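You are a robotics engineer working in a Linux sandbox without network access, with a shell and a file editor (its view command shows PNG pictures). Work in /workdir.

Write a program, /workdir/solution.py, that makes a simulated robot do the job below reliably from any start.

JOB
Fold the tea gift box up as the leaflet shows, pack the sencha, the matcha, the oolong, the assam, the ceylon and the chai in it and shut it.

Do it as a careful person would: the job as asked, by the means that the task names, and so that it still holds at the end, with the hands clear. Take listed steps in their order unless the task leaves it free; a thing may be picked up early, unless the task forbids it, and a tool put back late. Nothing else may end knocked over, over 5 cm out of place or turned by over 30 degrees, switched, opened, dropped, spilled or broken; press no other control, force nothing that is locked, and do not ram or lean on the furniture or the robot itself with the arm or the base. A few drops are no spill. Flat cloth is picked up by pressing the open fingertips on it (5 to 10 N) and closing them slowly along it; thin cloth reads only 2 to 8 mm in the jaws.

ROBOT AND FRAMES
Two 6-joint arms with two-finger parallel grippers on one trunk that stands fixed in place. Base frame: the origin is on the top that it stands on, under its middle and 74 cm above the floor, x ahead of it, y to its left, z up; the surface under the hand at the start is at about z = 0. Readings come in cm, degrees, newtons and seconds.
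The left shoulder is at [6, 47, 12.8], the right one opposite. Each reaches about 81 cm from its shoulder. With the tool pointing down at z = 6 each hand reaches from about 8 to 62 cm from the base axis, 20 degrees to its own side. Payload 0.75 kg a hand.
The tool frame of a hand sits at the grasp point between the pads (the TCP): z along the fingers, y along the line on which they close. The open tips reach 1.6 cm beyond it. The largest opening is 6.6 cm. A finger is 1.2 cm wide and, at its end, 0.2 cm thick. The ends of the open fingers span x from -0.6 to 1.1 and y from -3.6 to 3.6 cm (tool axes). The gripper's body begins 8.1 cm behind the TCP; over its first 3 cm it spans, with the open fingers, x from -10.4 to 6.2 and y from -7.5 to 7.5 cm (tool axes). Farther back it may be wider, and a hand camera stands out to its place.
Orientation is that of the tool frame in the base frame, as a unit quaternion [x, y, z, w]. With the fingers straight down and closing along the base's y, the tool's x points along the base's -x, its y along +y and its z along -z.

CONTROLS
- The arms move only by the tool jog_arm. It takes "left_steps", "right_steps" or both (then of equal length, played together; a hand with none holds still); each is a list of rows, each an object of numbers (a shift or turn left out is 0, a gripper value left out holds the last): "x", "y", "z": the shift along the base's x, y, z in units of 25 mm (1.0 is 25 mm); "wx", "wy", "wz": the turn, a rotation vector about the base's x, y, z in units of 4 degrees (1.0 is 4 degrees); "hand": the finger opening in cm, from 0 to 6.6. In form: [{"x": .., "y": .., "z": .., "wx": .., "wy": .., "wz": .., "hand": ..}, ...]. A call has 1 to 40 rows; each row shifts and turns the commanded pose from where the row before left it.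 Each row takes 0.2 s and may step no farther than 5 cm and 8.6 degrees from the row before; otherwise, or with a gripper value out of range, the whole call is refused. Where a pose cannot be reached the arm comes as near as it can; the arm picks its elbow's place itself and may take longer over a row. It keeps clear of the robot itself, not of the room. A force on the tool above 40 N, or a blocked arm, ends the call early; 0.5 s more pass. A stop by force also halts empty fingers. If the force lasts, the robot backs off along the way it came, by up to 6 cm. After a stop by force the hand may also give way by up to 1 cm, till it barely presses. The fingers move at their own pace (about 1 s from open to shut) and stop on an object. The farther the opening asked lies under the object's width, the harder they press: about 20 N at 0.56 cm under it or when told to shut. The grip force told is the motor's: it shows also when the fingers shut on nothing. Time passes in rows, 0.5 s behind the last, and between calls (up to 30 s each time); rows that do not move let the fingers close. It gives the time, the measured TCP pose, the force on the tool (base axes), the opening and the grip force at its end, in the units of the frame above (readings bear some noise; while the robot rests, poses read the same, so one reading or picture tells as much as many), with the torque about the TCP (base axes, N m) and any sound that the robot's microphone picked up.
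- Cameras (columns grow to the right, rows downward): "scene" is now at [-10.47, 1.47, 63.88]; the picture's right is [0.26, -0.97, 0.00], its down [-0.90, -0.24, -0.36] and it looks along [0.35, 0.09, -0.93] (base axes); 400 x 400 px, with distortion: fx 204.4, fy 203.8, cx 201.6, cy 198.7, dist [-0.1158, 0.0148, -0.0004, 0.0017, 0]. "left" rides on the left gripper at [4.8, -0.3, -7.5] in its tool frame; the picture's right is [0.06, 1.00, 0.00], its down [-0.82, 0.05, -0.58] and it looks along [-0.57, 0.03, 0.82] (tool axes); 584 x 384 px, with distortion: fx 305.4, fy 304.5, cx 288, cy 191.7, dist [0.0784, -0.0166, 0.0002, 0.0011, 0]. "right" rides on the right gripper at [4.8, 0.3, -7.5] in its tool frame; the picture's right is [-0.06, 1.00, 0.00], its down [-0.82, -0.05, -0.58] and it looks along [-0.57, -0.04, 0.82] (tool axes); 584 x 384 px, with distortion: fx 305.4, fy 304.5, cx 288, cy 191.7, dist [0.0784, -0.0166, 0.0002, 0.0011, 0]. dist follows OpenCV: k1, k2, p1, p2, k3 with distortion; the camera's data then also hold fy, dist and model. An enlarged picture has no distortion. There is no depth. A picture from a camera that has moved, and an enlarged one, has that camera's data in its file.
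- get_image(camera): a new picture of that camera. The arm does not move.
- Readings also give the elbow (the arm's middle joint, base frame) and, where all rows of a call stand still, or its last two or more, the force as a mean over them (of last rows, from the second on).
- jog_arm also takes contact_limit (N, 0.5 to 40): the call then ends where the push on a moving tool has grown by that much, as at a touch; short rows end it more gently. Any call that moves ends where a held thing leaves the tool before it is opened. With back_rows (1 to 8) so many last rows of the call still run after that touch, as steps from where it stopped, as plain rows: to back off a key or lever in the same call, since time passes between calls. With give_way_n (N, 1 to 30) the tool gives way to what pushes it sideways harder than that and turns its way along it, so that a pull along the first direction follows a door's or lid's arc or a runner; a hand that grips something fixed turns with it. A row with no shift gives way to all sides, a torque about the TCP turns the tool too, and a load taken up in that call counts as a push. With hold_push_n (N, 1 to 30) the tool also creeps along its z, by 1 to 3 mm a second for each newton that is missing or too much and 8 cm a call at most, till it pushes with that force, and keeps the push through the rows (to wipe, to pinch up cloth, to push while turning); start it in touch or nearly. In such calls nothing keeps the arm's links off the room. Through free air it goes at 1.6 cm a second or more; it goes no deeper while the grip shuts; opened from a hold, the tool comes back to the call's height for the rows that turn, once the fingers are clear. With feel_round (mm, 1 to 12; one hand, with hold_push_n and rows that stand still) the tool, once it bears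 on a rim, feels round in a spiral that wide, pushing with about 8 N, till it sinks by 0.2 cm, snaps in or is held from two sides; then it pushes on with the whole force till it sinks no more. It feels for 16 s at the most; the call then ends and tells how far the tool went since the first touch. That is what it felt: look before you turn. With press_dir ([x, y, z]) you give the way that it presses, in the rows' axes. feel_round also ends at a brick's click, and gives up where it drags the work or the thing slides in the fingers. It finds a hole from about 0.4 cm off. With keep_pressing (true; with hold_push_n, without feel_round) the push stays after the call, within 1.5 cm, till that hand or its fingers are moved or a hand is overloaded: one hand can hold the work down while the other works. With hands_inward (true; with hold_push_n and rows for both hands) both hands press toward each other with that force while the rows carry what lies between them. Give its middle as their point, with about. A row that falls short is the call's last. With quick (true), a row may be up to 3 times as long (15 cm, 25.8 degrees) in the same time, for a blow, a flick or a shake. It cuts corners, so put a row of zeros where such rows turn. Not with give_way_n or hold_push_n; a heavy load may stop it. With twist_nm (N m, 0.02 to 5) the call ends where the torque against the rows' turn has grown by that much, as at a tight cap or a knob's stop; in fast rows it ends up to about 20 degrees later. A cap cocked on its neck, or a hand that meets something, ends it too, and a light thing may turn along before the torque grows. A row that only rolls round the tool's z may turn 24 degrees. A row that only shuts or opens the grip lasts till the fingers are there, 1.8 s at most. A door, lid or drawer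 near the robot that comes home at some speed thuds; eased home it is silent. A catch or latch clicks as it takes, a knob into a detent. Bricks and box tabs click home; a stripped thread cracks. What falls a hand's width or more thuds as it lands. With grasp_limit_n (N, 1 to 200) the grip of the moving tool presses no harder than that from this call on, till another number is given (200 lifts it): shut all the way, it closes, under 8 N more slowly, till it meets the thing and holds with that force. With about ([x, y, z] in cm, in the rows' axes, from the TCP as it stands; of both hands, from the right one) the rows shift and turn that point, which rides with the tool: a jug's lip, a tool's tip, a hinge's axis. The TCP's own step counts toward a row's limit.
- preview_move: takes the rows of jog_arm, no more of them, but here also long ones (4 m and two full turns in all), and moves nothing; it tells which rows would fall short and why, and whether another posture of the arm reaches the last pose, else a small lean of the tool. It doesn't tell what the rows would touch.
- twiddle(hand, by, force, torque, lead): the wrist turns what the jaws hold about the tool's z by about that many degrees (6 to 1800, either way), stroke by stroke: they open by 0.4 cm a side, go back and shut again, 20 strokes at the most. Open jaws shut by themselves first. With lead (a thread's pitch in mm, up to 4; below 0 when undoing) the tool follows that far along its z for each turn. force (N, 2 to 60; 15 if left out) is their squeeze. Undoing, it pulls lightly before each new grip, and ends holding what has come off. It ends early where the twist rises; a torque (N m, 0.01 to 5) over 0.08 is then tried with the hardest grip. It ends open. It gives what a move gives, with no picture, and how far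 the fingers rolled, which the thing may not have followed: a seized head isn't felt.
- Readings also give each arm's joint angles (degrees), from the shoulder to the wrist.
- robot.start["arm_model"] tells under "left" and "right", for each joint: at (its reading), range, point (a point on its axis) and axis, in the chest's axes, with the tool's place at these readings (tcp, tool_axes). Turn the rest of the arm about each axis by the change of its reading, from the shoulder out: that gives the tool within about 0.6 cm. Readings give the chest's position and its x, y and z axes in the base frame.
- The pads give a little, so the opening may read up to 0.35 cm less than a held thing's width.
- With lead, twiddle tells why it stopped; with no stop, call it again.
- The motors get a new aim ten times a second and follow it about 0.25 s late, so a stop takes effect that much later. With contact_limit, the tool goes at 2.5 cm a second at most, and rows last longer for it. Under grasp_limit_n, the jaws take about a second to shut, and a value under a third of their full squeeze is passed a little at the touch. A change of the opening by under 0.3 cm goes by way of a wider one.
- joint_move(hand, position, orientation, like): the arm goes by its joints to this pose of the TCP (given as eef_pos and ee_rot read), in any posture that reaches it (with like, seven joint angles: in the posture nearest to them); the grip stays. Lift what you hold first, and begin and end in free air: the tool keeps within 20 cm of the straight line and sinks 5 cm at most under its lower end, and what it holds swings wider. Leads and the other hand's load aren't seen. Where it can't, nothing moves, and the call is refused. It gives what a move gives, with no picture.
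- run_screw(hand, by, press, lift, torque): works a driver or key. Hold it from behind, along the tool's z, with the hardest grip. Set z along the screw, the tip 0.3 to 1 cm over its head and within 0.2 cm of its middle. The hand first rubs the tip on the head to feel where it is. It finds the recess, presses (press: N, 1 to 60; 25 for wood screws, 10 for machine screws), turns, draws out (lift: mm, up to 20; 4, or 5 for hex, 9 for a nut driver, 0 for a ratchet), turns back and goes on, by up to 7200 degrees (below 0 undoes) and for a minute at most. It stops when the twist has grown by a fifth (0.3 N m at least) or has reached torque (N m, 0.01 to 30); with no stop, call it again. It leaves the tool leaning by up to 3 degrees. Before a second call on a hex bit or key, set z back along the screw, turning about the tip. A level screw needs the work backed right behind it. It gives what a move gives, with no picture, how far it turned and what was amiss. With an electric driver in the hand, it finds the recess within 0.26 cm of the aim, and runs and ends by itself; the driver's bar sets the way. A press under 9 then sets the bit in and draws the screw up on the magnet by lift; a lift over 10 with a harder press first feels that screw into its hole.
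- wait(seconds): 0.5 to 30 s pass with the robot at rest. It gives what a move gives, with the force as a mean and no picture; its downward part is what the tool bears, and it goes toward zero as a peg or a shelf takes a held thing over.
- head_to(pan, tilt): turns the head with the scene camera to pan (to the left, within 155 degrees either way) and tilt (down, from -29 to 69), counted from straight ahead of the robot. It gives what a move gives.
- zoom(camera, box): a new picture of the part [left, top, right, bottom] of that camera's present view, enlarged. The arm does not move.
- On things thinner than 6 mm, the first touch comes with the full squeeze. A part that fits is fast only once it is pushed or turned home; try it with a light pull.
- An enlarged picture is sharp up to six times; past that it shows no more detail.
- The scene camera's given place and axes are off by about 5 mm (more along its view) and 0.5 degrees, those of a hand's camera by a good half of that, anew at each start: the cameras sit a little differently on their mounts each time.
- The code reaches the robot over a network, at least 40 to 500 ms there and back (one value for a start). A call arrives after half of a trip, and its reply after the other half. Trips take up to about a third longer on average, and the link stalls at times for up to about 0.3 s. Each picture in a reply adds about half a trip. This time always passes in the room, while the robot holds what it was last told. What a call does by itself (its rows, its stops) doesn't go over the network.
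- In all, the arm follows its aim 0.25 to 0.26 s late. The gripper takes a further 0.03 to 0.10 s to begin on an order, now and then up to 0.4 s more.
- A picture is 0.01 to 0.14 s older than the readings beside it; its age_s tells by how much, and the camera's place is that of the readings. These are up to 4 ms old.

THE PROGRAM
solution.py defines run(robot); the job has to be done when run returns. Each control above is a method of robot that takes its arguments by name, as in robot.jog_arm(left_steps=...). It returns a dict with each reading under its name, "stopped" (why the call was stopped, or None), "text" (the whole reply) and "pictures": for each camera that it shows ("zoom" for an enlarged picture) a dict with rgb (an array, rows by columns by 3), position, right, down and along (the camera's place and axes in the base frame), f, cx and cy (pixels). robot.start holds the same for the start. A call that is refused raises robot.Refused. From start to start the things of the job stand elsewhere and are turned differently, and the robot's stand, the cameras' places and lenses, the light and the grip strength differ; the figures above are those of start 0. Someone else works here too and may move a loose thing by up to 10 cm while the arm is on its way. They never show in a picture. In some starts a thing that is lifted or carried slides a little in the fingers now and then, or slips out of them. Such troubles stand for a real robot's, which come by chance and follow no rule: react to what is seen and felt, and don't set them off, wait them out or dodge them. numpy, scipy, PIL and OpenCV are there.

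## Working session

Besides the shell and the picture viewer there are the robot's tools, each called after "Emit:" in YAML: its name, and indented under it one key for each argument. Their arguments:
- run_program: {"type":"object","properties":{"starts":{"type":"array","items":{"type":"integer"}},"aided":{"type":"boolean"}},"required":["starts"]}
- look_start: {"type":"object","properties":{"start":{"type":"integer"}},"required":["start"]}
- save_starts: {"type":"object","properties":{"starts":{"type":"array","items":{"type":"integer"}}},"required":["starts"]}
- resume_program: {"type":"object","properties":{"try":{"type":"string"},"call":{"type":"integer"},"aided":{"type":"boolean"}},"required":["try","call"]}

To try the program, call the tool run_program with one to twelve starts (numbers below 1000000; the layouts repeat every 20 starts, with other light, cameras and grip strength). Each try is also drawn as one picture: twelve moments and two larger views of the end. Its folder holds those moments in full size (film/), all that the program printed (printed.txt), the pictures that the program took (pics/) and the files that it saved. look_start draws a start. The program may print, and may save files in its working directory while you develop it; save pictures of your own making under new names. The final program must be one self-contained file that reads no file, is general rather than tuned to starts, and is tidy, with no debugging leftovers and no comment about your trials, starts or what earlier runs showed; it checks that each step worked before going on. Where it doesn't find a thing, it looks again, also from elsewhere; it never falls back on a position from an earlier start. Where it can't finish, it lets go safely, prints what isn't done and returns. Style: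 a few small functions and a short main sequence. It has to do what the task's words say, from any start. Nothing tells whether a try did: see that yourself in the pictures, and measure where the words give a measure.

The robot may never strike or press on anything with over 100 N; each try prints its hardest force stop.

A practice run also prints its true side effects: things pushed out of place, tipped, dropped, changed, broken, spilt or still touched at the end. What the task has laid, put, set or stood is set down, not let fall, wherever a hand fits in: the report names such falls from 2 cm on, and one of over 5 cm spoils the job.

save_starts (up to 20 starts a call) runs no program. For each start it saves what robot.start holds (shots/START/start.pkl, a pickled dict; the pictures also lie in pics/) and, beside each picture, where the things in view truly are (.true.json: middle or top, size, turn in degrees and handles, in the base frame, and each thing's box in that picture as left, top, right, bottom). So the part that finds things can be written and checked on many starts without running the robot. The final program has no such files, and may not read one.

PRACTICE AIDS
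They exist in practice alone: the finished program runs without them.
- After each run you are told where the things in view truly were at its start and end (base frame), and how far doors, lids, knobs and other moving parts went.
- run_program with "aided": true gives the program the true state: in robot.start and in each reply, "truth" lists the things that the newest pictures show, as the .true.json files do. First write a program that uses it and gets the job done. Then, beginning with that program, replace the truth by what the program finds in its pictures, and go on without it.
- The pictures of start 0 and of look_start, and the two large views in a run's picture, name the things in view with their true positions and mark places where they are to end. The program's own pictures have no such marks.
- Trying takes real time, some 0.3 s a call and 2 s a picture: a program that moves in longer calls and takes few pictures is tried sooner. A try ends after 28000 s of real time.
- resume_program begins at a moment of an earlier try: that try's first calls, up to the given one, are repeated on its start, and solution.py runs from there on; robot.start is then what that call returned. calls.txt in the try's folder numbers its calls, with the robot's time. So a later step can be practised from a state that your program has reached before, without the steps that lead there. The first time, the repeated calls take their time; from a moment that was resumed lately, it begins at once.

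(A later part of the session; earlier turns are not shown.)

```bash
cd /workdir && sed -n 318,475p job.py
```

```text
def across_wall(st, hand, x, z, tilt, lean=20, offset=0.0):
    """The pose of a hand whose jaws lie across the front wall; it leans along the wall toward its own side."""
    tip = st.spot(hand, x, 4.4, z)
    return turn_about(tip, st.frame()[:3, 0], -SIDE[hand] * lean) @ st.finger(hand, tip, tilt, 90, offset=offset)


def astride(st, hand, front, roll, height=None):
    """The hand with one fingertip on the inner wall as it rolls over, the other at that height on the front wall."""
    frame = np.linalg.inv(st.frame()) @ st.frame("inner", front=front, rim=min(roll, 96), inner=max(roll - 96, 0))
    inner = carry(frame, (-15.35, 0, -0.1))
    outer = inner - (3.4, 0, 2.8) if height is None else np.array([-6.8, 0, height])
    (x, _, z), (dx, _, dz) = outer, inner - outer
    width = np.hypot(dx, dz)
    at = across_wall(st, hand, x, z, -np.degrees(np.arctan2(dz, dx)), np.interp(roll, (80, 150), (0, 20)), -width / 2)
    return Leg(at, -UP * 4 * np.sin(np.radians(roll)), 0.5, width - 0.4 * roll / 180 * (height is not None))


def roll_front(st, hand):
    """One finger rolls the inner wall over the ears while the other backs the front wall; the jaws close on both."""
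    arm, other = st.arms[hand], OTHER[hand]
    st.clicks = 0
    pinch_side(st, other, 3.5)
    st.move({other: bending(st, other, f"{other} side", [{f"{other} side": 90}])})
    st.box[f"{other} side"] = 90
    st.look(["front", "rim"])
    front, roll = st.box["front"], st.box["rim"] + st.box["inner"]
    start = astride(st, hand, front - 10, roll - 15)
    heights = {75: 4.0, 90: 3.7, 105: 3.3, 120: 2.8, 135: 2.3, 150: 1.9}
    stages = [(front, roll), (65, max(roll, 48)), (85, max(roll, 55))]
    stages += [(90, angle, height) for angle, height in heights.items() if angle > roll]
    st.move({hand: st.over(hand, start.pose, 9, start.width) + [astride(st, hand, *stage) for stage in stages]})
    for rock in (7, 12, 16):
        z = carry(np.linalg.inv(st.frame()), arm.tip())[2] + 0.1
        way = [Leg(across_wall(st, hand, x, z, tilt), step=0.3, width=0)
               for x, tilt in ((-5.8, 10), (-6.1, 2), (-6.3, -rock), (-6.3, -rock), (-6.3, 0))]
        st.move({hand: way + way[-1:] * 2})  # rocking lifts the tabs over the floor
        if arm.width < 1.15:
            return lock_front(st, hand)
        st.move({hand: [Leg(arm.goal, width=2.8)] * 2 + [astride(st, hand, 90, 150, 2.0)]})
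    raise Failure("the inner wall doesn't come down")


def lock_front(st, hand):
    """The other hand presses on the rim while this one loosens and renews its grip, till the tabs click home."""
    shut, other = st.arms[hand].goal, OTHER[hand]
    st.box.update({name: 90 for name in NAMES if name.endswith(("side", "front ear", "front", "rim", "inner"))})
    st.move({other: let_go(st, other)})
    st.move({other: aside(st, other)})
    for force in (16, 20, 24):
        if st.clicks < 2:
            st.look()
            press = st.finger(other, st.spot(hand, -6.2, -4.5, 4.7), 35, 38)
            st.move({other: st.over(other, pose(1.8 * UP) @ press, 8, 0)}, free=True)
            st.settle(other)
            st.move({other: [Leg(press, -force * UP, 0.5)]})
            st.move({hand: [Leg(shut, width=1.3)] * 4 + [Leg(shut, width=0)] * 4})
            st.move({other: [Leg(pose(4 * UP) @ press)]})
            st.move({other: aside(st, other)})
    if not st.clicks:
        raise Failure("the tabs don't click home")
    st.move({hand: let_go(st, hand)})
    st.move({hand: aside(st, hand)})


# ---------------------------------------------------------------- the back wall and the lid

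LID_FRONT, LID_REAR = (20.7, -0.5), (15.9, -1.5)  # where the hands touch the lid: in line, so that the box doesn't turn


def pushing_lid(st, hand, y, stages):
    """The way of a hand that pushes the lid from behind, that far from its middle; a stage is two creases' angles."""
    way = []
    for back, lid in stages:
        frame = st.frame("lid", back=back, lid=lid)
        spot = carry(frame, (np.interp(lid, (0, 45), (17.5, 19.5)), SIDE[hand] * y, 0))
        at = st.finger(hand, spot, np.interp(back + lid, (70, 160), (50, 25)), 22)
        way.append(Leg(behind(at, frame, 2.4), frame[:3, 2] * np.interp(back, (20, 90), (0, 2)), 1.2))
    return way


def raise_back(st, hand):
    """Tips the box to get under the lid, raises the back wall by it, and slides the box to where both hands reach."""
    other = OTHER[hand]
    grip = grip_pose(st, other, f"{other} front ear", (-9.6, SIDE[other] * 10.8), (-0.36, -SIDE[other]), 90)
    pinch(st, other, grip, {hand: aside(st, hand)})
    way = pushing_lid(st, hand, 9.6, [(back, 0) for back in arc(18, 98)])
    slip_under(st, hand, way[0].pose, swung(st, other, (-6.8, 0, 0), (0, -1, 0), 15), 0)
    st.move({hand: way + way[-1:] * 8 + way[:0:-1] + [Leg(pose(st.frame()[:3, 1] * 5 * SIDE[hand]) @ way[1].pose)]})
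    place = {"x": 13.7, "y": 10.2, "yaw": -5}
    way = bending(st, other, "floor", [place])
    st.move({other: way + let_go(st, other, way[-1].pose)})
    park(st)
    st.box.update(place, back=37)


def fold_flap(st, hand):
    """Twists the flap up while laying the lid down, and presses it over.

    It is left short of the square, so that it wedges the lid shut."""
    back, spot = st.box["back"], (25.3, SIDE[hand] * 4)
    steep = max(st.box["flap"], 65 - back)  # a flatter hand would lean on the leaflet
    grips = [grip_pose(st, hand, "flap", spot, (-1, -SIDE[hand] * 0.4), 90, back=b, lid=0, flap=flap)
             for b, flap in np.linspace((back, steep), (0, 100), 8)]
    face = st.frame("lid")[:3, 2]
    gap = face @ (carry(st.frame("flap"), (*spot, 0)) - carry(grips[0], TIP))
    hold_down(st, OTHER[hand], 1, 2.6)
    pinch(st, hand, pose(gap * face) @ grips[0], opening=4.8)
    st.move({hand: [Leg(grip, step=1) for grip in grips[1:]]})
    st.box.update(back=0, lid=0, flap=100)
    hold_down(st, OTHER[hand], 12.6, 6.2, (35, 15, 0))
    fold_over(st, hand, "flap", (26, 4), 148, 0, 90, (5, 5, 20))
    park(st)
    st.box.update(back=14, flap=68)


def fold_wing(st, hand):
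    """A finger goes under the wing; the other hand pins the lid, and the wing is pressed over on it."""
    wing = f"{hand} wing"
    outside, under = (fork(st, hand, st.spot(hand, 16.8, y, 0.5)) for y in (12.8, 10.4))
    st.move({hand: st.over(hand, outside, width=FORK)}, free=True)
    st.settle(hand, 0.2)
    st.move({hand: [Leg(under, step=0.8)]})
    hold_down(st, OTHER[hand], 13, 3.3, (27, 5, 28))
    st.box["back"] = 0
    y = 10.35 if hand == "left" else 10.7  # the right arm reaches far here, and sinks toward the crease as it pushes
    fold_over(st, hand, wing, (16.8, y), 174, 9, first=(16.8, 10.35, 32))
    park(st)
    st.box.update({"back": 14, wing: 89})


def on_lid(st, hand, lid, spot, toward, width=None, push=(0, 0, 0)):
    """A hand that leans to its own side, one fingertip on the lid and the other at or toward a box's point (x, z)."""
    s, floor = SIDE[hand], st.frame()[:3, :3]
    tip = carry(st.frame("lid", back=90, lid=lid), (*spot, -0.15))
    span = carry(st.frame(), (toward[0], spot[1], toward[1])) - tip
    width, sense = width or np.linalg.norm(span), np.sign(span @ floor[:, 0])
    jaws = sense * unit(span)
    at = hand_pose(tip, np.cross(floor[:, 1], jaws) - 0.4 * s * floor[:, 1], s * jaws, -sense * s * width / 2)
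    return Leg(at, floor @ push, 0.7, width)


def over_flap(st, hand, lid, flap, width=None):
    """A hand astride the lid's front edge, with its outer fingertip on the flap."""
    frame = np.linalg.inv(st.frame()) @ st.frame("flap", back=90, lid=lid, flap=flap)
    return on_lid(st, hand, lid, LID_FRONT, carry(frame, (25.8, 0, 0))[::2], width)


def bring_lid_over(st, hand):
    """Pushes the lid over till its wings are in, while the other hand pins the front wall."""
    other = OTHER[hand]
    stages = [(back, 0) for back in arc(26, 90)] + [(90, lid) for lid in arc(0, 56)]
    beside, under = (pushing_lid(st, hand, y, [(17, 0)])[0] for y in (10, 6.8))
    pin = st.finger(other, st.spot(other, -5.8, 3.5, 5.13), 42, -80, 10)
    st.move({other: st.over(other, pose(1.2 * UP) @ pin, width=0),
             hand: st.over(hand, beside.pose, width=0)}, free=True)
    st.settle(hand, 0.25)
    st.settle(other)
    st.move({other: [Leg(pin, step=0.6), Leg(pin, -12 * UP)]})
```

```bash
cd /workdir && diff old/v076/job.py job.py; for f in head base vis see find tins arm main; do diff -q old/v076/$f.py $f.py; done; cat dbg.py; cat e2.py
```

```text
90c90,91
<     return hand_pose(carry(frame, (*spot, CARD / 2)), frame[:3, :3] @ (*inward, 0), frame[:3, 2] * np.sign(frame[:3, 2] @ jaws))
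---
>     across = frame[:3, 2] * np.sign(frame[:3, 2] @ jaws)
>     return hand_pose(carry(frame, (*spot, CARD / 2)), frame[:3, :3] @ (*inward, 0), across)
130,131c131,132
<     With `first` (an x and a swing) the finger starts elsewhere, and slides to the spot once the panel is up."""
<     way, last = [], (spot[0], swing)
---
>     With `first` (a spot and a swing) the finger starts elsewhere, and slides to the spot once the panel is up."""
>     way, last = [], (*spot, swing)
133c134
<         x, swing = (np.interp(angle, (50, 85), ends) for ends in zip(first or last, last))
---
>         x, y, swing = (np.interp(angle, (50, 85), ends) for ends in zip(first or last, last))
135,137c136,138
<         at = fork(st, hand, carry(frame, (x, SIDE[hand] * spot[1], -0.25)), np.interp(angle, (45, 100, 160), tilts), swing)
<         way.append(Leg(at, step=0.7, width=FORK))
<     st.move({hand: way + [Leg(at, force * frame[:3, 2])] * 14})
---
>         at = fork(st, hand, carry(frame, (x, SIDE[hand] * y, -0.25)), np.interp(angle, (45, 100, 160), tilts), swing)
>         way.append(Leg(at, force * frame[:3, 2], 0.7, FORK))
>     st.move({hand: way + way[-1:] * 15})
200c201
<     fold_over(st, hand, f"{hand} side", (1.5, 11.45), 95, first=(5.3, 45))
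---
>     fold_over(st, hand, f"{hand} side", (1.5, 11.45), 95, first=(5.3, 11.45, 45))
252c253,254
<     st.move({hand: [Leg(pose(UP * 1.2) @ st.arms[hand].goal), Leg(fork(st, hand, st.spot(hand, 4.5, 15, 3.5)), width=FORK)]})
---
>     st.move({hand: [Leg(pose(UP * 1.2) @ st.arms[hand].goal),
>                     Leg(fork(st, hand, st.spot(hand, 4.5, 15, 3.5)), width=FORK)]})
268c270,271
<     way = bending(st, hand, ear, [{side: 88, ear: a} for a in (*arc(st.box[ear], 150, 14), *[150] * 8, *arc(150, 92, 14))])
---
>     angles = *arc(st.box[ear], 150, 14), *[150] * 8, *arc(150, 92, 14)
>     way = bending(st, hand, ear, [{side: 88, ear: angle} for angle in angles])
278c281,282
<     way = [Leg(behind(st.finger(hand, carry(f, (9.4, SIDE[hand] * 10.6, 0)), 12, 30), f, 1.8), step=0.9) for f in frames]
---
>     way = [Leg(behind(st.finger(hand, carry(f, (9.4, SIDE[hand] * 10.6, 0)), 12, 30), f, 1.8), step=0.9)
>            for f in frames]
300c304,305
<         point = carry(st.frame("front", front=angle), (np.interp(angle, (60, 90), (-14.8, -13)), SIDE[hand] * 0.8, -0.1))
---
>         spot = np.interp(angle, (60, 90), (-14.8, -13)), SIDE[hand] * 0.8, -0.1
>         point = carry(st.frame("front", front=angle), spot)
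305c310,311
<     st.move({hand: [Leg(pose(st.frame()[:3, 0] * 1.2) @ grips[0], step=0.8), Leg(grips[0], step=0.4, width=0)] + [Leg(grips[0])] * 3})
---
>     st.move({hand: [Leg(pose(st.frame()[:3, 0] * 1.2) @ grips[0], step=0.8), Leg(grips[0], step=0.4, width=0),
>                     *[Leg(grips[0])] * 3]})
330c336
<     """One finger rolls the inner wall over the ears while the other backs the front wall; then the jaws close on both."""
---
>     """One finger rolls the inner wall over the ears while the other backs the front wall; the jaws close on both."""
338a345
>     heights = {75: 4.0, 90: 3.7, 105: 3.3, 120: 2.8, 135: 2.3, 150: 1.9}
340c347
<     stages += [(90, *stage) for stage in ((75, 4.0), (90, 3.7), (105, 3.3), (120, 2.8), (135, 2.3), (150, 1.9)) if stage[0] > roll]
---
>     stages += [(90, angle, height) for angle, height in heights.items() if angle > roll]
356c363
<     st.box.update({name: 90 for name in NAMES if name in ("front", "rim", "inner") or name.endswith(("side", "front ear"))})
---
>     st.box.update({name: 90 for name in NAMES if name.endswith(("side", "front ear", "front", "rim", "inner"))})
381c388
<     """The way of a hand that pushes the lid from behind, that far from its middle; a stage gives its two creases' angles."""
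---
>     """The way of a hand that pushes the lid from behind, that far from its middle; a stage is two creases' angles."""
392c399
<     """Tips the box to get under the lid, and raises the back wall by it; then slides the box to where both hands reach."""
---
>     """Tips the box to get under the lid, raises the back wall by it, and slides the box to where both hands reach."""
407c414,416
<     """Twists the flap up while laying the lid down, and presses it over. Left short of the square, it wedges the lid shut."""
---
>     """Twists the flap up while laying the lid down, and presses it over.
> 
>     It is left short of the square, so that it wedges the lid shut."""
433c442,443
<     fold_over(st, hand, wing, (16.8, 10.35), 174, 5)
---
>     y = 10.35 if hand == "left" else 10.7  # the right arm reaches far here, and sinks toward the crease as it pushes
>     fold_over(st, hand, wing, (16.8, y), 174, 9, first=(16.8, 10.35, 32))
439c449
<     """A hand that leans to its own side, with one fingertip on the lid and the other at or toward a point (x, z) of the box."""
---
>     """A hand that leans to its own side, one fingertip on the lid and the other at or toward a box's point (x, z)."""
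461c471,472
<     st.move({other: st.over(other, pose(1.2 * UP) @ pin, width=0), hand: st.over(hand, beside.pose, width=0)}, free=True)
---
>     st.move({other: st.over(other, pose(1.2 * UP) @ pin, width=0),
>              hand: st.over(hand, beside.pose, width=0)}, free=True)
484c495
<     """Squeezes the flap under the lid and leads its edge in; where that lands on the front wall, it squeezes farther."""
---
>     """Squeezes the flap under the lid and leads its edge in; where that lands on the front wall, it squeezes more."""
563,566c574,578
< def is_packed(st, foot):
<     """Whether a tin stands in the box, clear of where the lid's wings and flap come down."""
<     x, y, _ = carry(np.linalg.inv(st.frame()), foot)
<     return -3.2 < x < 3.7 and abs(y) < 5.05
---
> def unpacked(st, tins):
>     """The tins that aren't seen to stand in the box, clear of where the lid's wings and flap come down."""
>     spots = {name: carry(np.linalg.inv(st.frame()), foot) for name, foot in tins.items()}
>     packed = [name for name, (x, y, _) in spots.items() if -3.2 < x < 3.7 and abs(y) < 5.05]
>     return [name for name in LID_TINTS if name not in packed]
571c583,584
<     return np.min([np.full(len(points), 9.0)] + [np.linalg.norm(points[:, :2] - foot[:2], axis=1) - TIN_WIDTH / 2 for foot in others], 0)
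---
>     gaps = [np.linalg.norm(points[:, :2] - foot[:2], axis=1) - TIN_WIDTH / 2 for foot in others]
>     return np.min([np.full(len(points), 9.0), *gaps], 0)
600c613
<     """The pose of the hand at a tin that stands on that point. The stance is its twist and its tilt about the jaws' line."""
---
>     """The hand's pose at a tin that stands on that point. The stance is its twist and its tilt about the jaws' line."""
613c626,627
<         return min(*room(fingers, others), *off_walls(st, fingers) - 0.9, (opening - TIN_WIDTH) / 2) - abs(twist - 45) / 1000
---
>         gap = min(*room(fingers, others), *off_walls(st, fingers) - 0.9, (opening - TIN_WIDTH) / 2)
>         return gap - abs(twist - 45) / 1000
637c651
<     """Takes hold of the tin that the hand's camera finds near that point. Gives where it stood, and the hand's stance."""
---
>     """Takes hold of the tin that the hand's camera finds near that point. Gives where it stood, and the stance."""
686a701
>         target = free_place(st, hand, others) if upright else (open_spot(st, hand, foot, others), stance)
688c703
<             set_tin_down(st, hand, *(free_place(st, hand, others) if upright else (open_spot(st, hand, foot, others), stance)))
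---
>             set_tin_down(st, hand, *target)
697,698c712,713
<     """Packs a tin, and takes it up again till it is set down well. Gives where the tins are after that."""
<     for _ in range(6):
---
>     """Packs a tin, and takes it up again where it isn't set down well. Gives where the tins are after that."""
>     for _ in range(5):
701,703c716,718
<         if set_down and name in tins and is_packed(st, tins[name]):
<             return tins
<     raise Failure(f"the {name} can't be packed")
---
>         if set_down and name not in unpacked(st, tins):
>             break
>     return tins
748,751c763,767
<     for _ in range(3):
<         for name in LID_TINTS:
<             if name not in tins or not is_packed(st, tins[name]):
<                 tins = pack_tin(st, name, tins)
---
>     for name in list(LID_TINTS) * 3:
>         if name in unpacked(st, tins):
>             tins = pack_tin(st, name, tins)
>     if unpacked(st, tins):
>         raise Failure(f"the {' and the '.join(unpacked(st, tins))} can't be packed")
Files old/v076/vis.py and vis.py differ
Files old/v076/tins.py and tins.py differ
Files old/v076/arm.py and arm.py differ
def draw(view,state,shift=np.eye(4),col=(255,0,0),im=None,k=1):
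    if im is None: im=cv2.resize((255*(view.rgb/255.)**.7).astype(np.uint8),None,fx=k,fy=k,interpolation=cv2.INTER_CUBIC)
    place=shift@view.place
    at,n=edge_pixels(view,state,place,*visible_edges(state,place[:3,3]))
    for p in at: cv2.circle(im,tuple(np.rint((p+.5)*k-.5).astype(int)),1 if k>1 else 0,col,-1)
    return im
def true_state(truth,state=None):
    s=dict(state or {n:0. for n in NAMES[1:]})
    M={'front wall':'front','wall top':'rim','inner wall':'inner','back wall':'back','lid flap':'flap','left lid wing':'left wing','right lid wing':'right wing'}
    for t in truth or []:
        if t['name']=='tea gift box': s.update(x=t['centre'][0],y=t['centre'][1],yaw=t['yaw']+90)
        elif 'now' in t: n=t['name'][13:]; s[M.get(n,n)]=t['now']
    return s
import pickle
np.set_printoptions(precision=2,suppress=True,linewidth=200)
def fm(v,n=2): return ','.join(f'{x:.{n}f}' for x in v)
def log(*a):
    with open('log.txt','a') as f: print(*a,file=f)
SHORT={'left side':'LS','right side':'RS','left front ear':'LFE','right front ear':'RFE','left back ear':'LBE','right back ear':'RBE','left wing':'LW','right wing':'RW'}
def brief(s,old=None): return ' '.join(f'{SHORT.get(k,k)}={v:.1f}' if k in('x','y') else f'{SHORT.get(k,k)}={v:.0f}' for k,v in s.items() if abs(v-(old or {}).get(k,0))>(.12 if k in('x','y') else 1.4 if k!='yaw' else .6))
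class Spy:
    """wraps robot: counts calls, keeps truth"""
    def __init__(s,robot): s.robot=robot; s.start=robot.start; s.n=0; s.Refused=robot.Refused; s.true=true_state(robot.start.get('truth')); s.last=robot.start; s.seen={}; s.told={}; s.views=[]; s.things={}
    def __getattr__(s,name):
        def call(**kw):
            s.n+=1; r=getattr(s.robot,name)(**kw)
            if name=='preview_move': return r
            s.last={**s.last,**r}
            s.true=true_state(r.get('truth'),s.true); s.seen={k:v for k,v in true_state(r.get('truth'),{'_':0}).items() if k!='_'}
            s.things.update({t['name']:t for t in r.get('truth') or []})
            extra=[l for l in r['text'].split('\n') if l and not l.startswith(('time_s','left','right','chest','head','stopped','stops so','taken')) and 'times; it has' not in l]
            if 'short' in r['text'] or 'near' in r['text']: log('  TEXT',[l for l in r['text'].split('\n') if 'short' in l or 'near' in l])
            pass
            if r.get('stopped'): log('  STOP',r['stopped'][:150])
            if extra and name not in('zoom',): log('  ',str(extra)[:200])
            return r
        return call
    def news(s):
        t=brief(s.seen,s.told); 
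        for k in s.seen:
            if brief({k:s.seen[k]},s.told): s.told[k]=s.seen[k]
        return t
def trace(st,label='',hands=('left','right')):
    F=np.linalg.inv(st.frame()) if 'x' in st.box else np.eye(4); out=[]
    for h in hands:
        a=st.arms[h]; out.append(f"{h[0]} {fm(carry(F,a.tip()),1)} e {fm(F[:3,:3]@(a.tip()-carry(a.goal,TIP)),1)} F {fm(F[:3,:3]@a.force,0)}"+(f" w{a.width:.1f}" if .05<a.width<6.5 else ''))
    log(f"#{st.robot.n} {st.robot.last.get('time_s',0):.0f}s {label}",' | '.join(out),'|',st.robot.news())
SNAPS={}
def snap(st):
    SNAPS[st.robot.n]=pickle.dumps(({k:v for k,v in st.__dict__.items() if k not in('robot','arms','overview') and not callable(v)},{h:a.__dict__ for h,a in st.arms.items()},st.robot.true,{k:v for k,v in st.overview.__dict__.items() if k in('place','lens','dist')}))
TRUST=False
PEEKS=True
FINE=0
PEEK=None
def fine(n,p=None):
    global FINE,PEEK; FINE=n; PEEK=p
def peek(st,p):
    if isinstance(p,str): return st.hand_view(p)
    st.scene_view(carry(st.frame(),np.array(p[:3])+p[3]*np.array([[1,1,0],[-1,-1,0],[1,-1,0],[-1,1,0]])))
def begin(robot):
    robot=Spy(robot)
    if STATE is None or robot.start['time_s']<5:
        st=Station(robot)
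    else:
        import base64
        d,arms,true,ov=pickle.loads(base64.b64decode(STATE[1])); robot.n=STATE[0]; robot.true=true
        st=Station.__new__(Station); st.clicks=0; st.__dict__.update(d); st.robot=robot; st.arms={}
        st.overview=View.__new__(View); st.overview.__dict__.update(ov,light=np.zeros((400,400)))
        for h,a in arms.items(): st.arms[h]=Arm.__new__(Arm); st.arms[h].__dict__.update(a)
    mv,cal,look,sv,hv=st.move,st.calibrate,st.look,st.scene_view,st.hand_view
    def move(ways,*a,**k):
        if FINE and len(ways)==1 and len(list(ways.values())[0])>1 and 'FAKE' not in globals():
            (h,way),=ways.items(); groups=[]
            for leg in way:
                if groups and leg is groups[-1][-1]: groups[-1].append(leg)
                else: groups.append([leg])
            groups=[sum(groups[i:i+FINE],[]) for i in range(0,len(groups),FINE)]
            for g in groups:
                try: r=mv({h:g},*a,**(k if g is groups[-1] else {x:v for x,v in k.items() if x!='free'}))
                finally:
                    if PEEK: peek(st,PEEK)
                    trace(st,'.'); snap(st)
                if r: break
            return r
        try: return mv(ways,*a,**k)
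        finally: trace(st,'',list(ways)); snap(st)
    def calibrate(h):
        t=st.arms[h].tool; cal(h); log(f'#{robot.n} cal {h}','shift',fm(between(t,st.arms[h].tool),1),'stray',fm(st.arms[h].stray,1)); snap(st)
    def truth():
        t=dict(robot.true)
        if hasattr(st,'offset'):
            for k,d in st.offset.items(): t[k]+=d
        return t
    def keep(v,kind):
        if robot.true.get('x') and not hasattr(st,'offset') and not np.allclose(st.scene_shift,np.eye(4)): st.offset={k:st.box[k]-robot.true[k] for k in('x','y','yaw')}
        robot.views.append(dict(n=robot.n,kind=kind,rgb=v.rgb,place=v.place,lens=v.lens,dist=v.dist,box=dict(st.box),true=truth(),seen=list(robot.seen),things=dict(robot.things),tools={h:(a.tool,a.width) for h,a in st.arms.items()})); return v
    def look2(*a,**k):
        before=dict(st.box); look(*a,**k); r=0; t=truth(); asked=list(a[0]) if a else []
        if 'x' in t and 'FAKE' not in globals():
            robot.views[-1].update(asked=asked,fit=dict(st.box))
            off={k:st.box[k]-t[k] for k in robot.seen}
            bad=max(abs(off.get('x',0)),abs(off.get('y',0)),abs(off.get('yaw',0))/5.5,*[abs(off.get(k,0))/20 for k in asked])>.45
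            log(f'#{robot.n} look{" BAD" if bad else ""}',robot.news(),'| off',brief({k:v for k,v in off.items() if k in asked+['x','y','yaw']}),'| unseen',brief({k:st.box[k] for k in asked if k not in robot.seen}))
            if TRUST: st.box.update({k:t[k] for k in robot.seen if bad or k not in('x','y','yaw')})
        else: log(f'#{robot.n} look',r,brief(st.box))
        snap(st); return r
    st.move,st.calibrate,st.look=move,calibrate,look2
    st.scene_view=lambda p:keep(sv(p),'scene'); st.hand_view=lambda h:keep(hv(h),h)
    return st
def logged(f):
    def g(st,*a):
        tag=f.__name__+' '+' '.join(x for x in a if isinstance(x,str)); log(f'== {tag} #{st.robot.n}')
        try: return f(st,*a)
        except Failure as e: log(f'!! {tag}: {e}'); raise
    g.__name__=f.__name__; return g
for _n in 'lift_ear wedge_side straighten_ear fold_side seesaw fold_front_ear sweep_back_ear raise_front roll_front lock_front raise_back fold_flap fold_wing shut_lid lid_from_the_side press_lid pack_tin pick_tin set_tin_down back_off'.split(): globals()[_n]=logged(globals()[_n])
_survey=survey
def survey(st):
    tins=_survey(st)
    if 'FAKE' in globals(): return fake.survey(st)
    T={k:np.array([*(np.array(st.robot.things[k]['centre'][:2])+[st.offset['x'],st.offset['y']]),0]) for k in LID_TINTS if k in st.robot.things} if hasattr(st,'offset') else {}
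    bad=[k for k in T if k not in tins or np.linalg.norm(tins[k][:2]-T[k][:2])>1.2]
    log(f'#{st.robot.n} survey','BAD '+' '.join(bad) if bad else '',' '.join(f"{k[:2]}({fm(carry(np.linalg.inv(st.frame()),v)[:2],1)})" for k,v in (T or tins).items()))
    if TRUST: tins.update({k:T[k] for k in bad})
    return tins
def run(robot):
    st=begin(robot)
    try: main(st); log('DONE')
    except Failure as e: log('FAILURE',e)
    finally: pickle.dump(SNAPS,open('snaps.pkl','wb')); pickle.dump(st.robot.views,open('views.pkl','wb'))
STATE=None
def main(st):
    get_ready(st); fold_sides(st); fold_front(st); fold_back(st); pack_tins(st); shut_box(st)
```

```bash
cd /workdir && ls runs | tail -40 && grep -n -A60 'fold_wing right' runs/077_start112/log.txt | head -90
```

```text
076_start101
076_start102
076_start103
076_start104
076_start105
076_start106
076_start107
076_start108
076_start109
076_start110
076_start111
077_start112
077_start113
077_start114
077_start115
077_start116
077_start117
077_start118
077_start119
077_start120
077_start121
077_start131
077_start135
078_start115
079_start112
080_start112
081_start112
082_start112
083_start112
083_start122
083_start123
083_start124
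083_start125
083_start126
083_start127
083_start128
083_start129
083_start130
083_start132
083_start133
182:== fold_wing right #165
183-#166 406s  r 16.3,-11.7,1.8 e 0.0,0.1,0.2 F 1,1,4 w3.2 | 
184-#167 406s  r 16.1,-11.8,1.6 e -0.1,0.1,-0.1 F -0,0,5 w3.2 | 
185-#168 408s  r 16.4,-9.6,1.6 e 0.2,-0.1,-0.1 F -3,-5,3 w3.2 | 
186-#169 411s  l 13.0,3.5,0.3 e 0.0,0.2,-0.0 F -1,1,18 | RW=11
187-#170 418s  r 18.2,-5.3,0.7 e 2.2,-1.5,-0.6 F 3,-5,14 w3.3 | x=15.6 y=9.6 yaw=0 RW=75
188-#171 420s  r 17.7,-6.7,4.7 e 0.4,-0.9,-1.2 F 5,8,-2 w3.2 | yaw=1 RW=41
189-#172 423s  l 7.8,24.6,12.2 e -0.2,0.2,0.2 F 5,-3,0 | r 12.8,-33.8,12.2 e 0.2,-0.4,0.2 F 3,5,-1 w3.2 | x=15.4 back=13
190-#173 look  | off  | unseen 
191:== fold_wing right #173
192-#174 426s  r 15.8,-11.6,1.7 e -0.4,0.2,0.1 F -1,0,6 w3.2 | 
193-#175 427s  r 15.7,-11.7,1.4 e -0.5,0.1,-0.2 F -5,-2,4 w3.2 | 
194-#176 428s  r 15.7,-11.7,1.5 e -0.5,0.1,-0.2 F -8,-5,6 w3.2 | 
195-#177 429s  r 17.4,-9.9,1.6 e 1.2,-0.4,-0.0 F -5,-6,2 w3.2 | x=15.2 yaw=3
196-#178 433s  l 13.4,3.5,0.3 e 0.4,0.2,-0.0 F -1,2,17 | x=15.0 y=10.2 yaw=1 RW=52
197-#179 440s  r 18.3,-5.2,0.8 e 2.3,-1.4,-0.6 F 1,-4,10 w3.2 | yaw=2 RW=76
198-#180 441s  r 18.5,-6.7,4.9 e 1.2,-0.8,-0.9 F 0,2,-2 w3.2 | RW=42
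199-#181 444s  l 9.3,25.0,11.8 e -0.3,0.4,-0.2 F 6,-3,0 | r 9.7,-33.9,11.8 e 0.6,-0.5,-0.2 F 4,4,-1 w3.2 | x=14.8
200-#182 look  | off  | unseen RW=41
201:== fold_wing right #182
202-#183 448s  r 17.1,-12.4,1.5 e 0.9,-0.5,-0.1 F 1,1,2 w3.2 | 
203-#184 448s  r 17.1,-12.4,1.4 e 0.9,-0.5,-0.2 F 4,0,8 w3.1 | 
204-#185 449s  r 17.1,-12.4,1.4 e 0.9,-0.5,-0.2 F 1,-4,6 w3.1 | 
205-#186 451s  r 16.5,-9.5,1.8 e 0.3,-0.1,0.2 F -6,-6,1 w3.2 | x=14.5 y=10.4 yaw=5 back=14
206-#187 454s  l 13.1,3.4,0.2 e 0.1,0.1,-0.1 F -1,-0,18 | y=10.8 yaw=3 RW=54 LW=2
207-#188 461s  r 17.5,-4.9,0.7 e 1.4,-1.1,-0.6 F -3,-12,5 w3.2 | RW=77
208-#189 463s  r 17.7,-6.3,5.4 e 0.4,-0.4,-0.4 F 6,9,-2 w3.2 | yaw=4 RW=43
209-#190 465s  l 10.4,24.0,12.0 e -0.3,0.2,0.0 F 3,-2,-1 | r 9.0,-34.5,12.2 e 0.3,-0.3,0.2 F 4,4,-1 w3.2 | x=14.1
210-#191 look  | off x=0.1 | unseen RW=41
211-FAILURE the right wing panel won't fold
```

```bash
cd /workdir && for r in 077 075 073; do for d in runs/${r}_start*/; do echo $d; awk '/== fold_wing right/{f=1} /== fold_wing left/{f=0} f' $d/log.txt 2>/dev/null | sed -n '1,9p' | grep -E '^#' | sed -n '3,6p' | cut -c1-170; done; done 2>/dev/null | head -120
```

```text
runs/077_start112/
#168 408s  r 16.4,-9.6,1.6 e 0.2,-0.1,-0.1 F -3,-5,3 w3.2 | 
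#169 411s  l 13.0,3.5,0.3 e 0.0,0.2,-0.0 F -1,1,18 | RW=11
#170 418s  r 18.2,-5.3,0.7 e 2.2,-1.5,-0.6 F 3,-5,14 w3.3 | x=15.6 y=9.6 yaw=0 RW=75
#171 420s  r 17.7,-6.7,4.7 e 0.4,-0.9,-1.2 F 5,8,-2 w3.2 | yaw=1 RW=41
runs/077_start113/
#152 392s  r 16.5,-12.0,1.5 e 0.3,-0.1,-0.2 F -2,1,1 w3.2 | 
#153 393s  r 16.3,-9.3,1.9 e 0.1,0.1,0.2 F -3,-4,1 w3.2 | 
#154 397s  l 12.8,3.3,0.4 e -0.2,-0.0,0.1 F -0,-2,15 | x=12.7 RW=13 lid=4
#155 398s  l 12.8,3.3,0.3 e -0.2,0.0,0.0 F 1,0,21 | 
runs/077_start114/
#142 375s  r 16.3,-9.4,1.5 e 0.1,0.0,-0.1 F -4,-6,2 w3.2 | 
#143 378s  l 12.9,3.1,0.4 e -0.1,-0.2,0.1 F -0,2,21 | x=13.3 RW=14 lid=6 back=14 RBE=93
#144 385s  r 16.6,-4.2,0.8 e 0.6,-0.3,-0.5 F 3,2,9 w3.2 | x=13.5 y=8.8 yaw=-2 RW=172 lid=0
#145 387s  r 17.7,-6.4,4.9 e 0.4,-0.5,-0.9 F 5,10,-1 w3.2 | RW=97
runs/077_start115/
#146 376s  l 12.9,3.4,0.2 e -0.1,0.1,-0.1 F 2,-4,13 | RW=10 lid=3
#147 377s  l 12.9,3.5,0.1 e -0.1,0.2,-0.2 F 3,-3,15 | 
#148 384s  r 16.7,-4.0,1.1 e 0.7,-0.2,-0.3 F 4,4,10 w3.2 | x=13.0 y=9.9 yaw=-2 RW=172 lid=0
#149 385s  r 17.3,-6.3,4.9 e 0.1,-0.4,-1.0 F 3,8,-2 w3.2 | RW=96
runs/077_start116/
#153 371s  r 16.0,-12.1,1.3 e -0.2,-0.2,-0.3 F -3,-5,1 w3.2 | 
#154 372s  r 16.3,-9.4,1.6 e 0.1,0.0,-0.1 F -5,-5,2 w3.2 | yaw=-2
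#155 376s  l 12.9,3.1,0.5 e -0.1,-0.2,0.2 F -0,1,20 | x=12.7 RW=15 lid=6
#156 383s  r 16.9,-4.0,0.9 e 0.9,-0.2,-0.5 F 3,1,9 w3.2 | x=13.1 y=8.4 yaw=0 RW=172 lid=0
runs/077_start117/
#153 376s  l 13.0,3.3,0.4 e 0.0,-0.0,0.1 F 1,-0,19 | x=14.0 yaw=-4 RW=14 lid=3
#154 384s  r 16.5,-3.9,1.2 e 0.5,-0.0,-0.1 F 3,5,10 w3.1 | x=14.2 y=9.4 yaw=-2 RW=172 lid=0
#155 385s  r 17.1,-6.1,4.9 e -0.1,-0.3,-1.0 F 2,3,-2 w3.2 | RW=97
#156 388s  l 9.1,24.9,12.2 e -0.1,0.1,0.2 F 4,-2,-0 | r 12.5,-33.0,12.5 e -0.1,0.1,0.5 F 3,3,-1 w3.2 | x=13.8 y=9.6 back=14
runs/077_start118/
#146 395s  r 16.2,-12.0,1.4 e -0.0,-0.1,-0.3 F -4,-4,1 w3.2 | 
#147 396s  r 16.3,-9.4,1.6 e 0.1,0.0,-0.0 F -4,-5,2 w3.2 | 
#148 400s  l 13.0,3.3,0.5 e -0.0,-0.0,0.2 F 0,-1,17 | x=13.2 RW=13 lid=4
#149 407s  r 16.7,-4.3,0.9 e 0.7,-0.4,-0.5 F 1,1,6 w3.2 | x=13.4 y=8.9 yaw=-1 RW=172 lid=0
runs/077_start119/
#149 398s  r 16.1,-11.8,1.3 e -0.1,0.1,-0.4 F 3,3,-0 w3.2 | 
#150 400s  r 16.4,-9.4,2.0 e 0.2,0.0,0.4 F -3,-5,2 w3.2 | 
#151 404s  l 12.8,3.3,0.4 e -0.2,-0.0,0.1 F 0,0,19 | RW=14 lid=6
#152 411s  r 16.9,-4.0,1.4 e 0.9,-0.2,0.0 F 3,1,7 w3.2 | x=14.5 y=9.0 yaw=0 RW=158 lid=0
runs/077_start120/
#154 397s  r 16.3,-11.9,1.4 e 0.1,-0.1,-0.2 F 3,2,1 w3.2 | 
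#155 398s  r 16.4,-9.4,1.7 e 0.2,0.0,0.1 F -4,-6,2 w3.2 | yaw=-5 RW=1
#156 402s  l 12.9,3.2,0.4 e -0.1,-0.1,0.1 F 1,-1,17 | x=13.4 RW=13 lid=5
#157 409s  r 16.7,-4.3,1.0 e 0.7,-0.4,-0.4 F 3,1,6 w3.2 | x=13.6 y=9.4 yaw=-3 RW=170 lid=0
runs/077_start121/
#144 364s  l 12.9,3.2,0.4 e -0.1,-0.1,0.1 F -1,3,20 | x=12.9 RW=13 lid=3
#145 371s  r 16.8,-4.2,1.1 e 0.8,-0.3,-0.3 F 2,-0,12 w3.1 | x=13.1 y=8.8 yaw=-2 RW=172 lid=0
#146 373s  r 17.4,-6.4,4.8 e 0.1,-0.5,-1.1 F 1,3,-3 w3.2 | RW=98
#147 375s  l 9.3,25.4,12.2 e 0.3,0.3,0.2 F 6,-1,1 | r 13.7,-32.8,12.2 e 0.0,-0.1,0.2 F 4,4,-0 w3.2 | x=12.8 back=15
runs/077_start131/
#154 385s  r 16.4,-12.0,1.3 e 0.2,-0.1,-0.3 F 3,0,5 w3.1 | 
#155 387s  r 16.2,-9.2,1.8 e 0.0,0.2,0.2 F -4,-6,2 w3.2 | yaw=-4
#156 390s  l 13.0,3.2,0.4 e -0.0,-0.1,0.1 F 0,1,17 | x=14.0 RW=15 lid=3
#157 397s  r 16.3,-3.6,1.4 e 0.3,0.2,0.0 F 1,2,6 w3.2 | y=10.7 yaw=-3 RW=167 lid=0
runs/077_start135/
#145 392s  r 16.3,-12.0,1.4 e 0.1,-0.1,-0.2 F -0,-0,1 w3.2 | 
#146 393s  r 16.3,-9.2,1.9 e 0.1,0.2,0.2 F -4,-6,1 w3.2 | 
#147 397s  l 13.0,3.2,0.5 e 0.0,-0.1,0.2 F -1,0,20 | y=9.6 yaw=-4 RW=14 lid=3
#148 404s  r 16.3,-3.9,1.3 e 0.3,-0.1,-0.0 F 2,3,5 w3.1 | x=14.0 yaw=-3 RW=168 lid=0
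runs/075_start20/
#153 374s  r 16.0,-12.1,1.4 e -0.2,-0.2,-0.3 F 1,0,2 w3.2 | 
#154 376s  r 16.3,-9.6,1.3 e 0.1,-0.2,-0.3 F -5,-6,0 w3.2 | 
#155 379s  l 12.9,3.3,0.3 e -0.1,0.0,0.0 F -3,3,18 | x=13.4 RW=14 lid=2
#156 386s  r 16.7,-4.2,1.1 e 0.7,-0.3,-0.3 F 3,1,14 w3.2 | x=13.6 y=10.0 yaw=-3 RW=172 lid=0
runs/075_start21/
#150 392s  r 16.1,-11.9,1.6 e -0.1,-0.0,-0.1 F 2,2,2 w3.2 | 
#151 394s  r 16.3,-9.5,1.6 e 0.1,-0.0,-0.0 F -3,-5,2 w3.2 | 
#152 397s  l 13.1,3.3,0.4 e 0.1,0.0,0.1 F 0,1,18 | x=14.8 RW=14
#153 404s  r 16.5,-4.0,1.3 e 0.5,-0.1,-0.1 F 2,3,10 w3.1 | y=9.8 yaw=-5 RW=172
runs/075_start22/
#152 395s  r 16.2,-12.0,1.4 e -0.0,-0.1,-0.2 F -0,-1,2 w3.2 | 
#153 396s  r 16.4,-9.2,1.7 e 0.2,0.2,0.1 F -4,-5,1 w3.2 | 
#154 400s  l 13.1,3.1,0.6 e 0.1,-0.2,0.3 F -1,-1,18 | x=12.8 y=8.5 RW=17 lid=11
#155 407s  r 17.4,-4.1,1.0 e 1.4,-0.3,-0.4 F 4,1,6 w3.2 | x=13.4 y=7.7 yaw=1 RW=163 lid=0
runs/075_start23/
#152 389s  r 16.2,-12.1,1.4 e 0.0,-0.2,-0.2 F -1,-2,1 w3.2 | 
#153 390s  r 16.5,-9.4,1.7 e 0.3,0.0,0.1 F -4,-6,1 w3.2 | 
#154 394s  l 13.0,3.2,0.6 e 0.0,-0.1,0.3 F -0,-1,16 | RW=14 lid=4
#155 401s  r 17.4,-4.2,1.1 e 1.4,-0.3,-0.3 F 4,2,6 w3.2 | x=13.7 y=9.0 yaw=0 RW=168 lid=0
runs/075_start24/
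#151 369s  r 16.1,-12.0,1.4 e -0.1,-0.1,-0.2 F -0,-1,1 w3.2 | 
#152 371s  r 16.3,-9.2,1.7 e 0.1,0.3,0.1 F -4,-5,2 w3.2 | 
#153 374s  l 13.1,3.0,0.6 e 0.1,-0.3,0.3 F 0,-0,18 | x=13.8 RW=16 lid=4
#154 381s  r 17.0,-4.0,1.1 e 1.0,-0.1,-0.3 F 3,1,6 w3.2 | x=14.3 y=8.4 yaw=1 RW=167 lid=0
runs/075_start25/
#148 400s  l 12.8,3.1,0.3 e -0.2,-0.2,0.0 F 1,-0,17 | RW=11
#149 407s  r 17.0,-4.3,1.1 e 1.0,-0.5,-0.2 F 3,2,9 w3.1 | x=13.8 y=9.4 yaw=-1 RW=172
#150 409s  r 17.6,-6.6,4.9 e 0.3,-0.8,-1.0 F 5,11,-0 w3.2 | RW=96
#151 412s  l 9.1,25.3,12.3 e 0.2,0.4,0.3 F 5,-2,-0 | r 13.5,-33.1,12.3 e 0.0,-0.3,0.3 F 4,5,0 w3.2 | x=13.3 y=9.6 yaw=0 back=15
runs/075_start26/
#145 362s  r 16.2,-12.0,1.4 e -0.0,-0.1,-0.2 F 2,1,1 w3.2 | 
#146 363s  r 16.2,-9.4,1.7 e -0.0,-0.0,0.1 F -4,-4,2 w3.2 | 
#147 367s  l 13.0,3.3,0.4 e -0.0,-0.0,0.1 F 0,-0,19 | x=14.4 yaw=-4 RW=15 lid=3
#148 374s  r 16.5,-4.0,1.1 e 0.5,-0.2,-0.3 F 3,2,7 w3.2 | x=14.6 y=9.1 yaw=-3 RW=172 lid=0
runs/075_start28/
#151 402s  r 16.1,-11.8,1.6 e -0.1,0.0,-0.0 F 1,0,3 w3.2 | 
#152 404s  r 16.4,-9.5,1.5 e 0.2,-0.0,-0.2 F -4,-5,2 w3.2 | yaw=-4
#153 408s  l 13.2,3.3,0.4 e 0.2,-0.0,0.1 F 1,-2,14 | RW=11 lid=2
#154 409s  l 13.2,3.3,0.4 e 0.2,-0.0,0.1 F 2,-2,15 | 
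runs/075_start32/
#146 395s  r 16.3,-11.9,1.4 e 0.1,-0.1,-0.2 F -2,-1,1 w3.2 | 
#147 396s  r 16.6,-9.4,1.9 e 0.4,0.1,0.3 F -4,-5,0 w3.2 | 
#148 400s  l 12.9,3.3,0.4 e -0.1,0.0,0.1 F 1,1,18 | RW=12 lid=4
#149 407s  r 17.3,-4.3,1.2 e 1.3,-0.4,-0.2 F 3,2,8 w3.2 | x=14.9 y=9.5 yaw=-3 RW=168 lid=0
runs/075_start33/
#157 469s  r 16.3,-12.0,1.4 e 0.1,-0.2,-0.2 F 2,1,2 w3.2 | 
#158 471s  r 16.3,-9.3,1.8 e 0.1,0.1,0.2 F -3,-5,2 w3.2 | 
#159 475s  l 12.8,3.1,0.4 e -0.2,-0.2,0.1 F 2,-2,16 | x=13.7 RW=12 lid=6 back=14
#160 482s  r 16.7,-4.0,1.1 e 0.7,-0.2,-0.2 F 3,2,7 w3.1 | x=14.0 y=8.9 yaw=-2 RW=170 lid=0
runs/075_start35/
#145 368s  r 16.0,-12.1,1.4 e -0.2,-0.3,-0.2 F -0,-2,4 w3.2 | 
#146 369s  r 16.2,-9.6,1.4 e 0.0,-0.2,-0.2 F -3,-6,2 w3.2 | 
#147 373s  l 12.9,3.3,0.5 e -0.1,0.0,0.2 F -0,1,19 | x=13.4 RW=11 lid=2
#148 380s  r 16.7,-4.0,1.2 e 0.7,-0.2,-0.2 F 2,1,12 w3.1 | x=13.6 y=9.6 yaw=-3 RW=172 lid=0
runs/075_start38/
#147 363s  l 13.0,3.0,0.4 e 0.0,-0.3,0.1 F 1,-1,16 | x=13.7 RW=11
#148 364s  l 13.0,3.1,0.4 e 0.0,-0.2,0.1 F 0,-1,18 | 
#149 371s  r 17.1,-4.3,1.0 e 1.1,-0.5,-0.4 F 3,4,9 w3.1 | x=14.0 y=9.5 yaw=0 RW=170
#150 372s  r 17.6,-6.6,4.7 e 0.3,-0.8,-1.2 F 3,7,-3 w3.2 | RW=95
```

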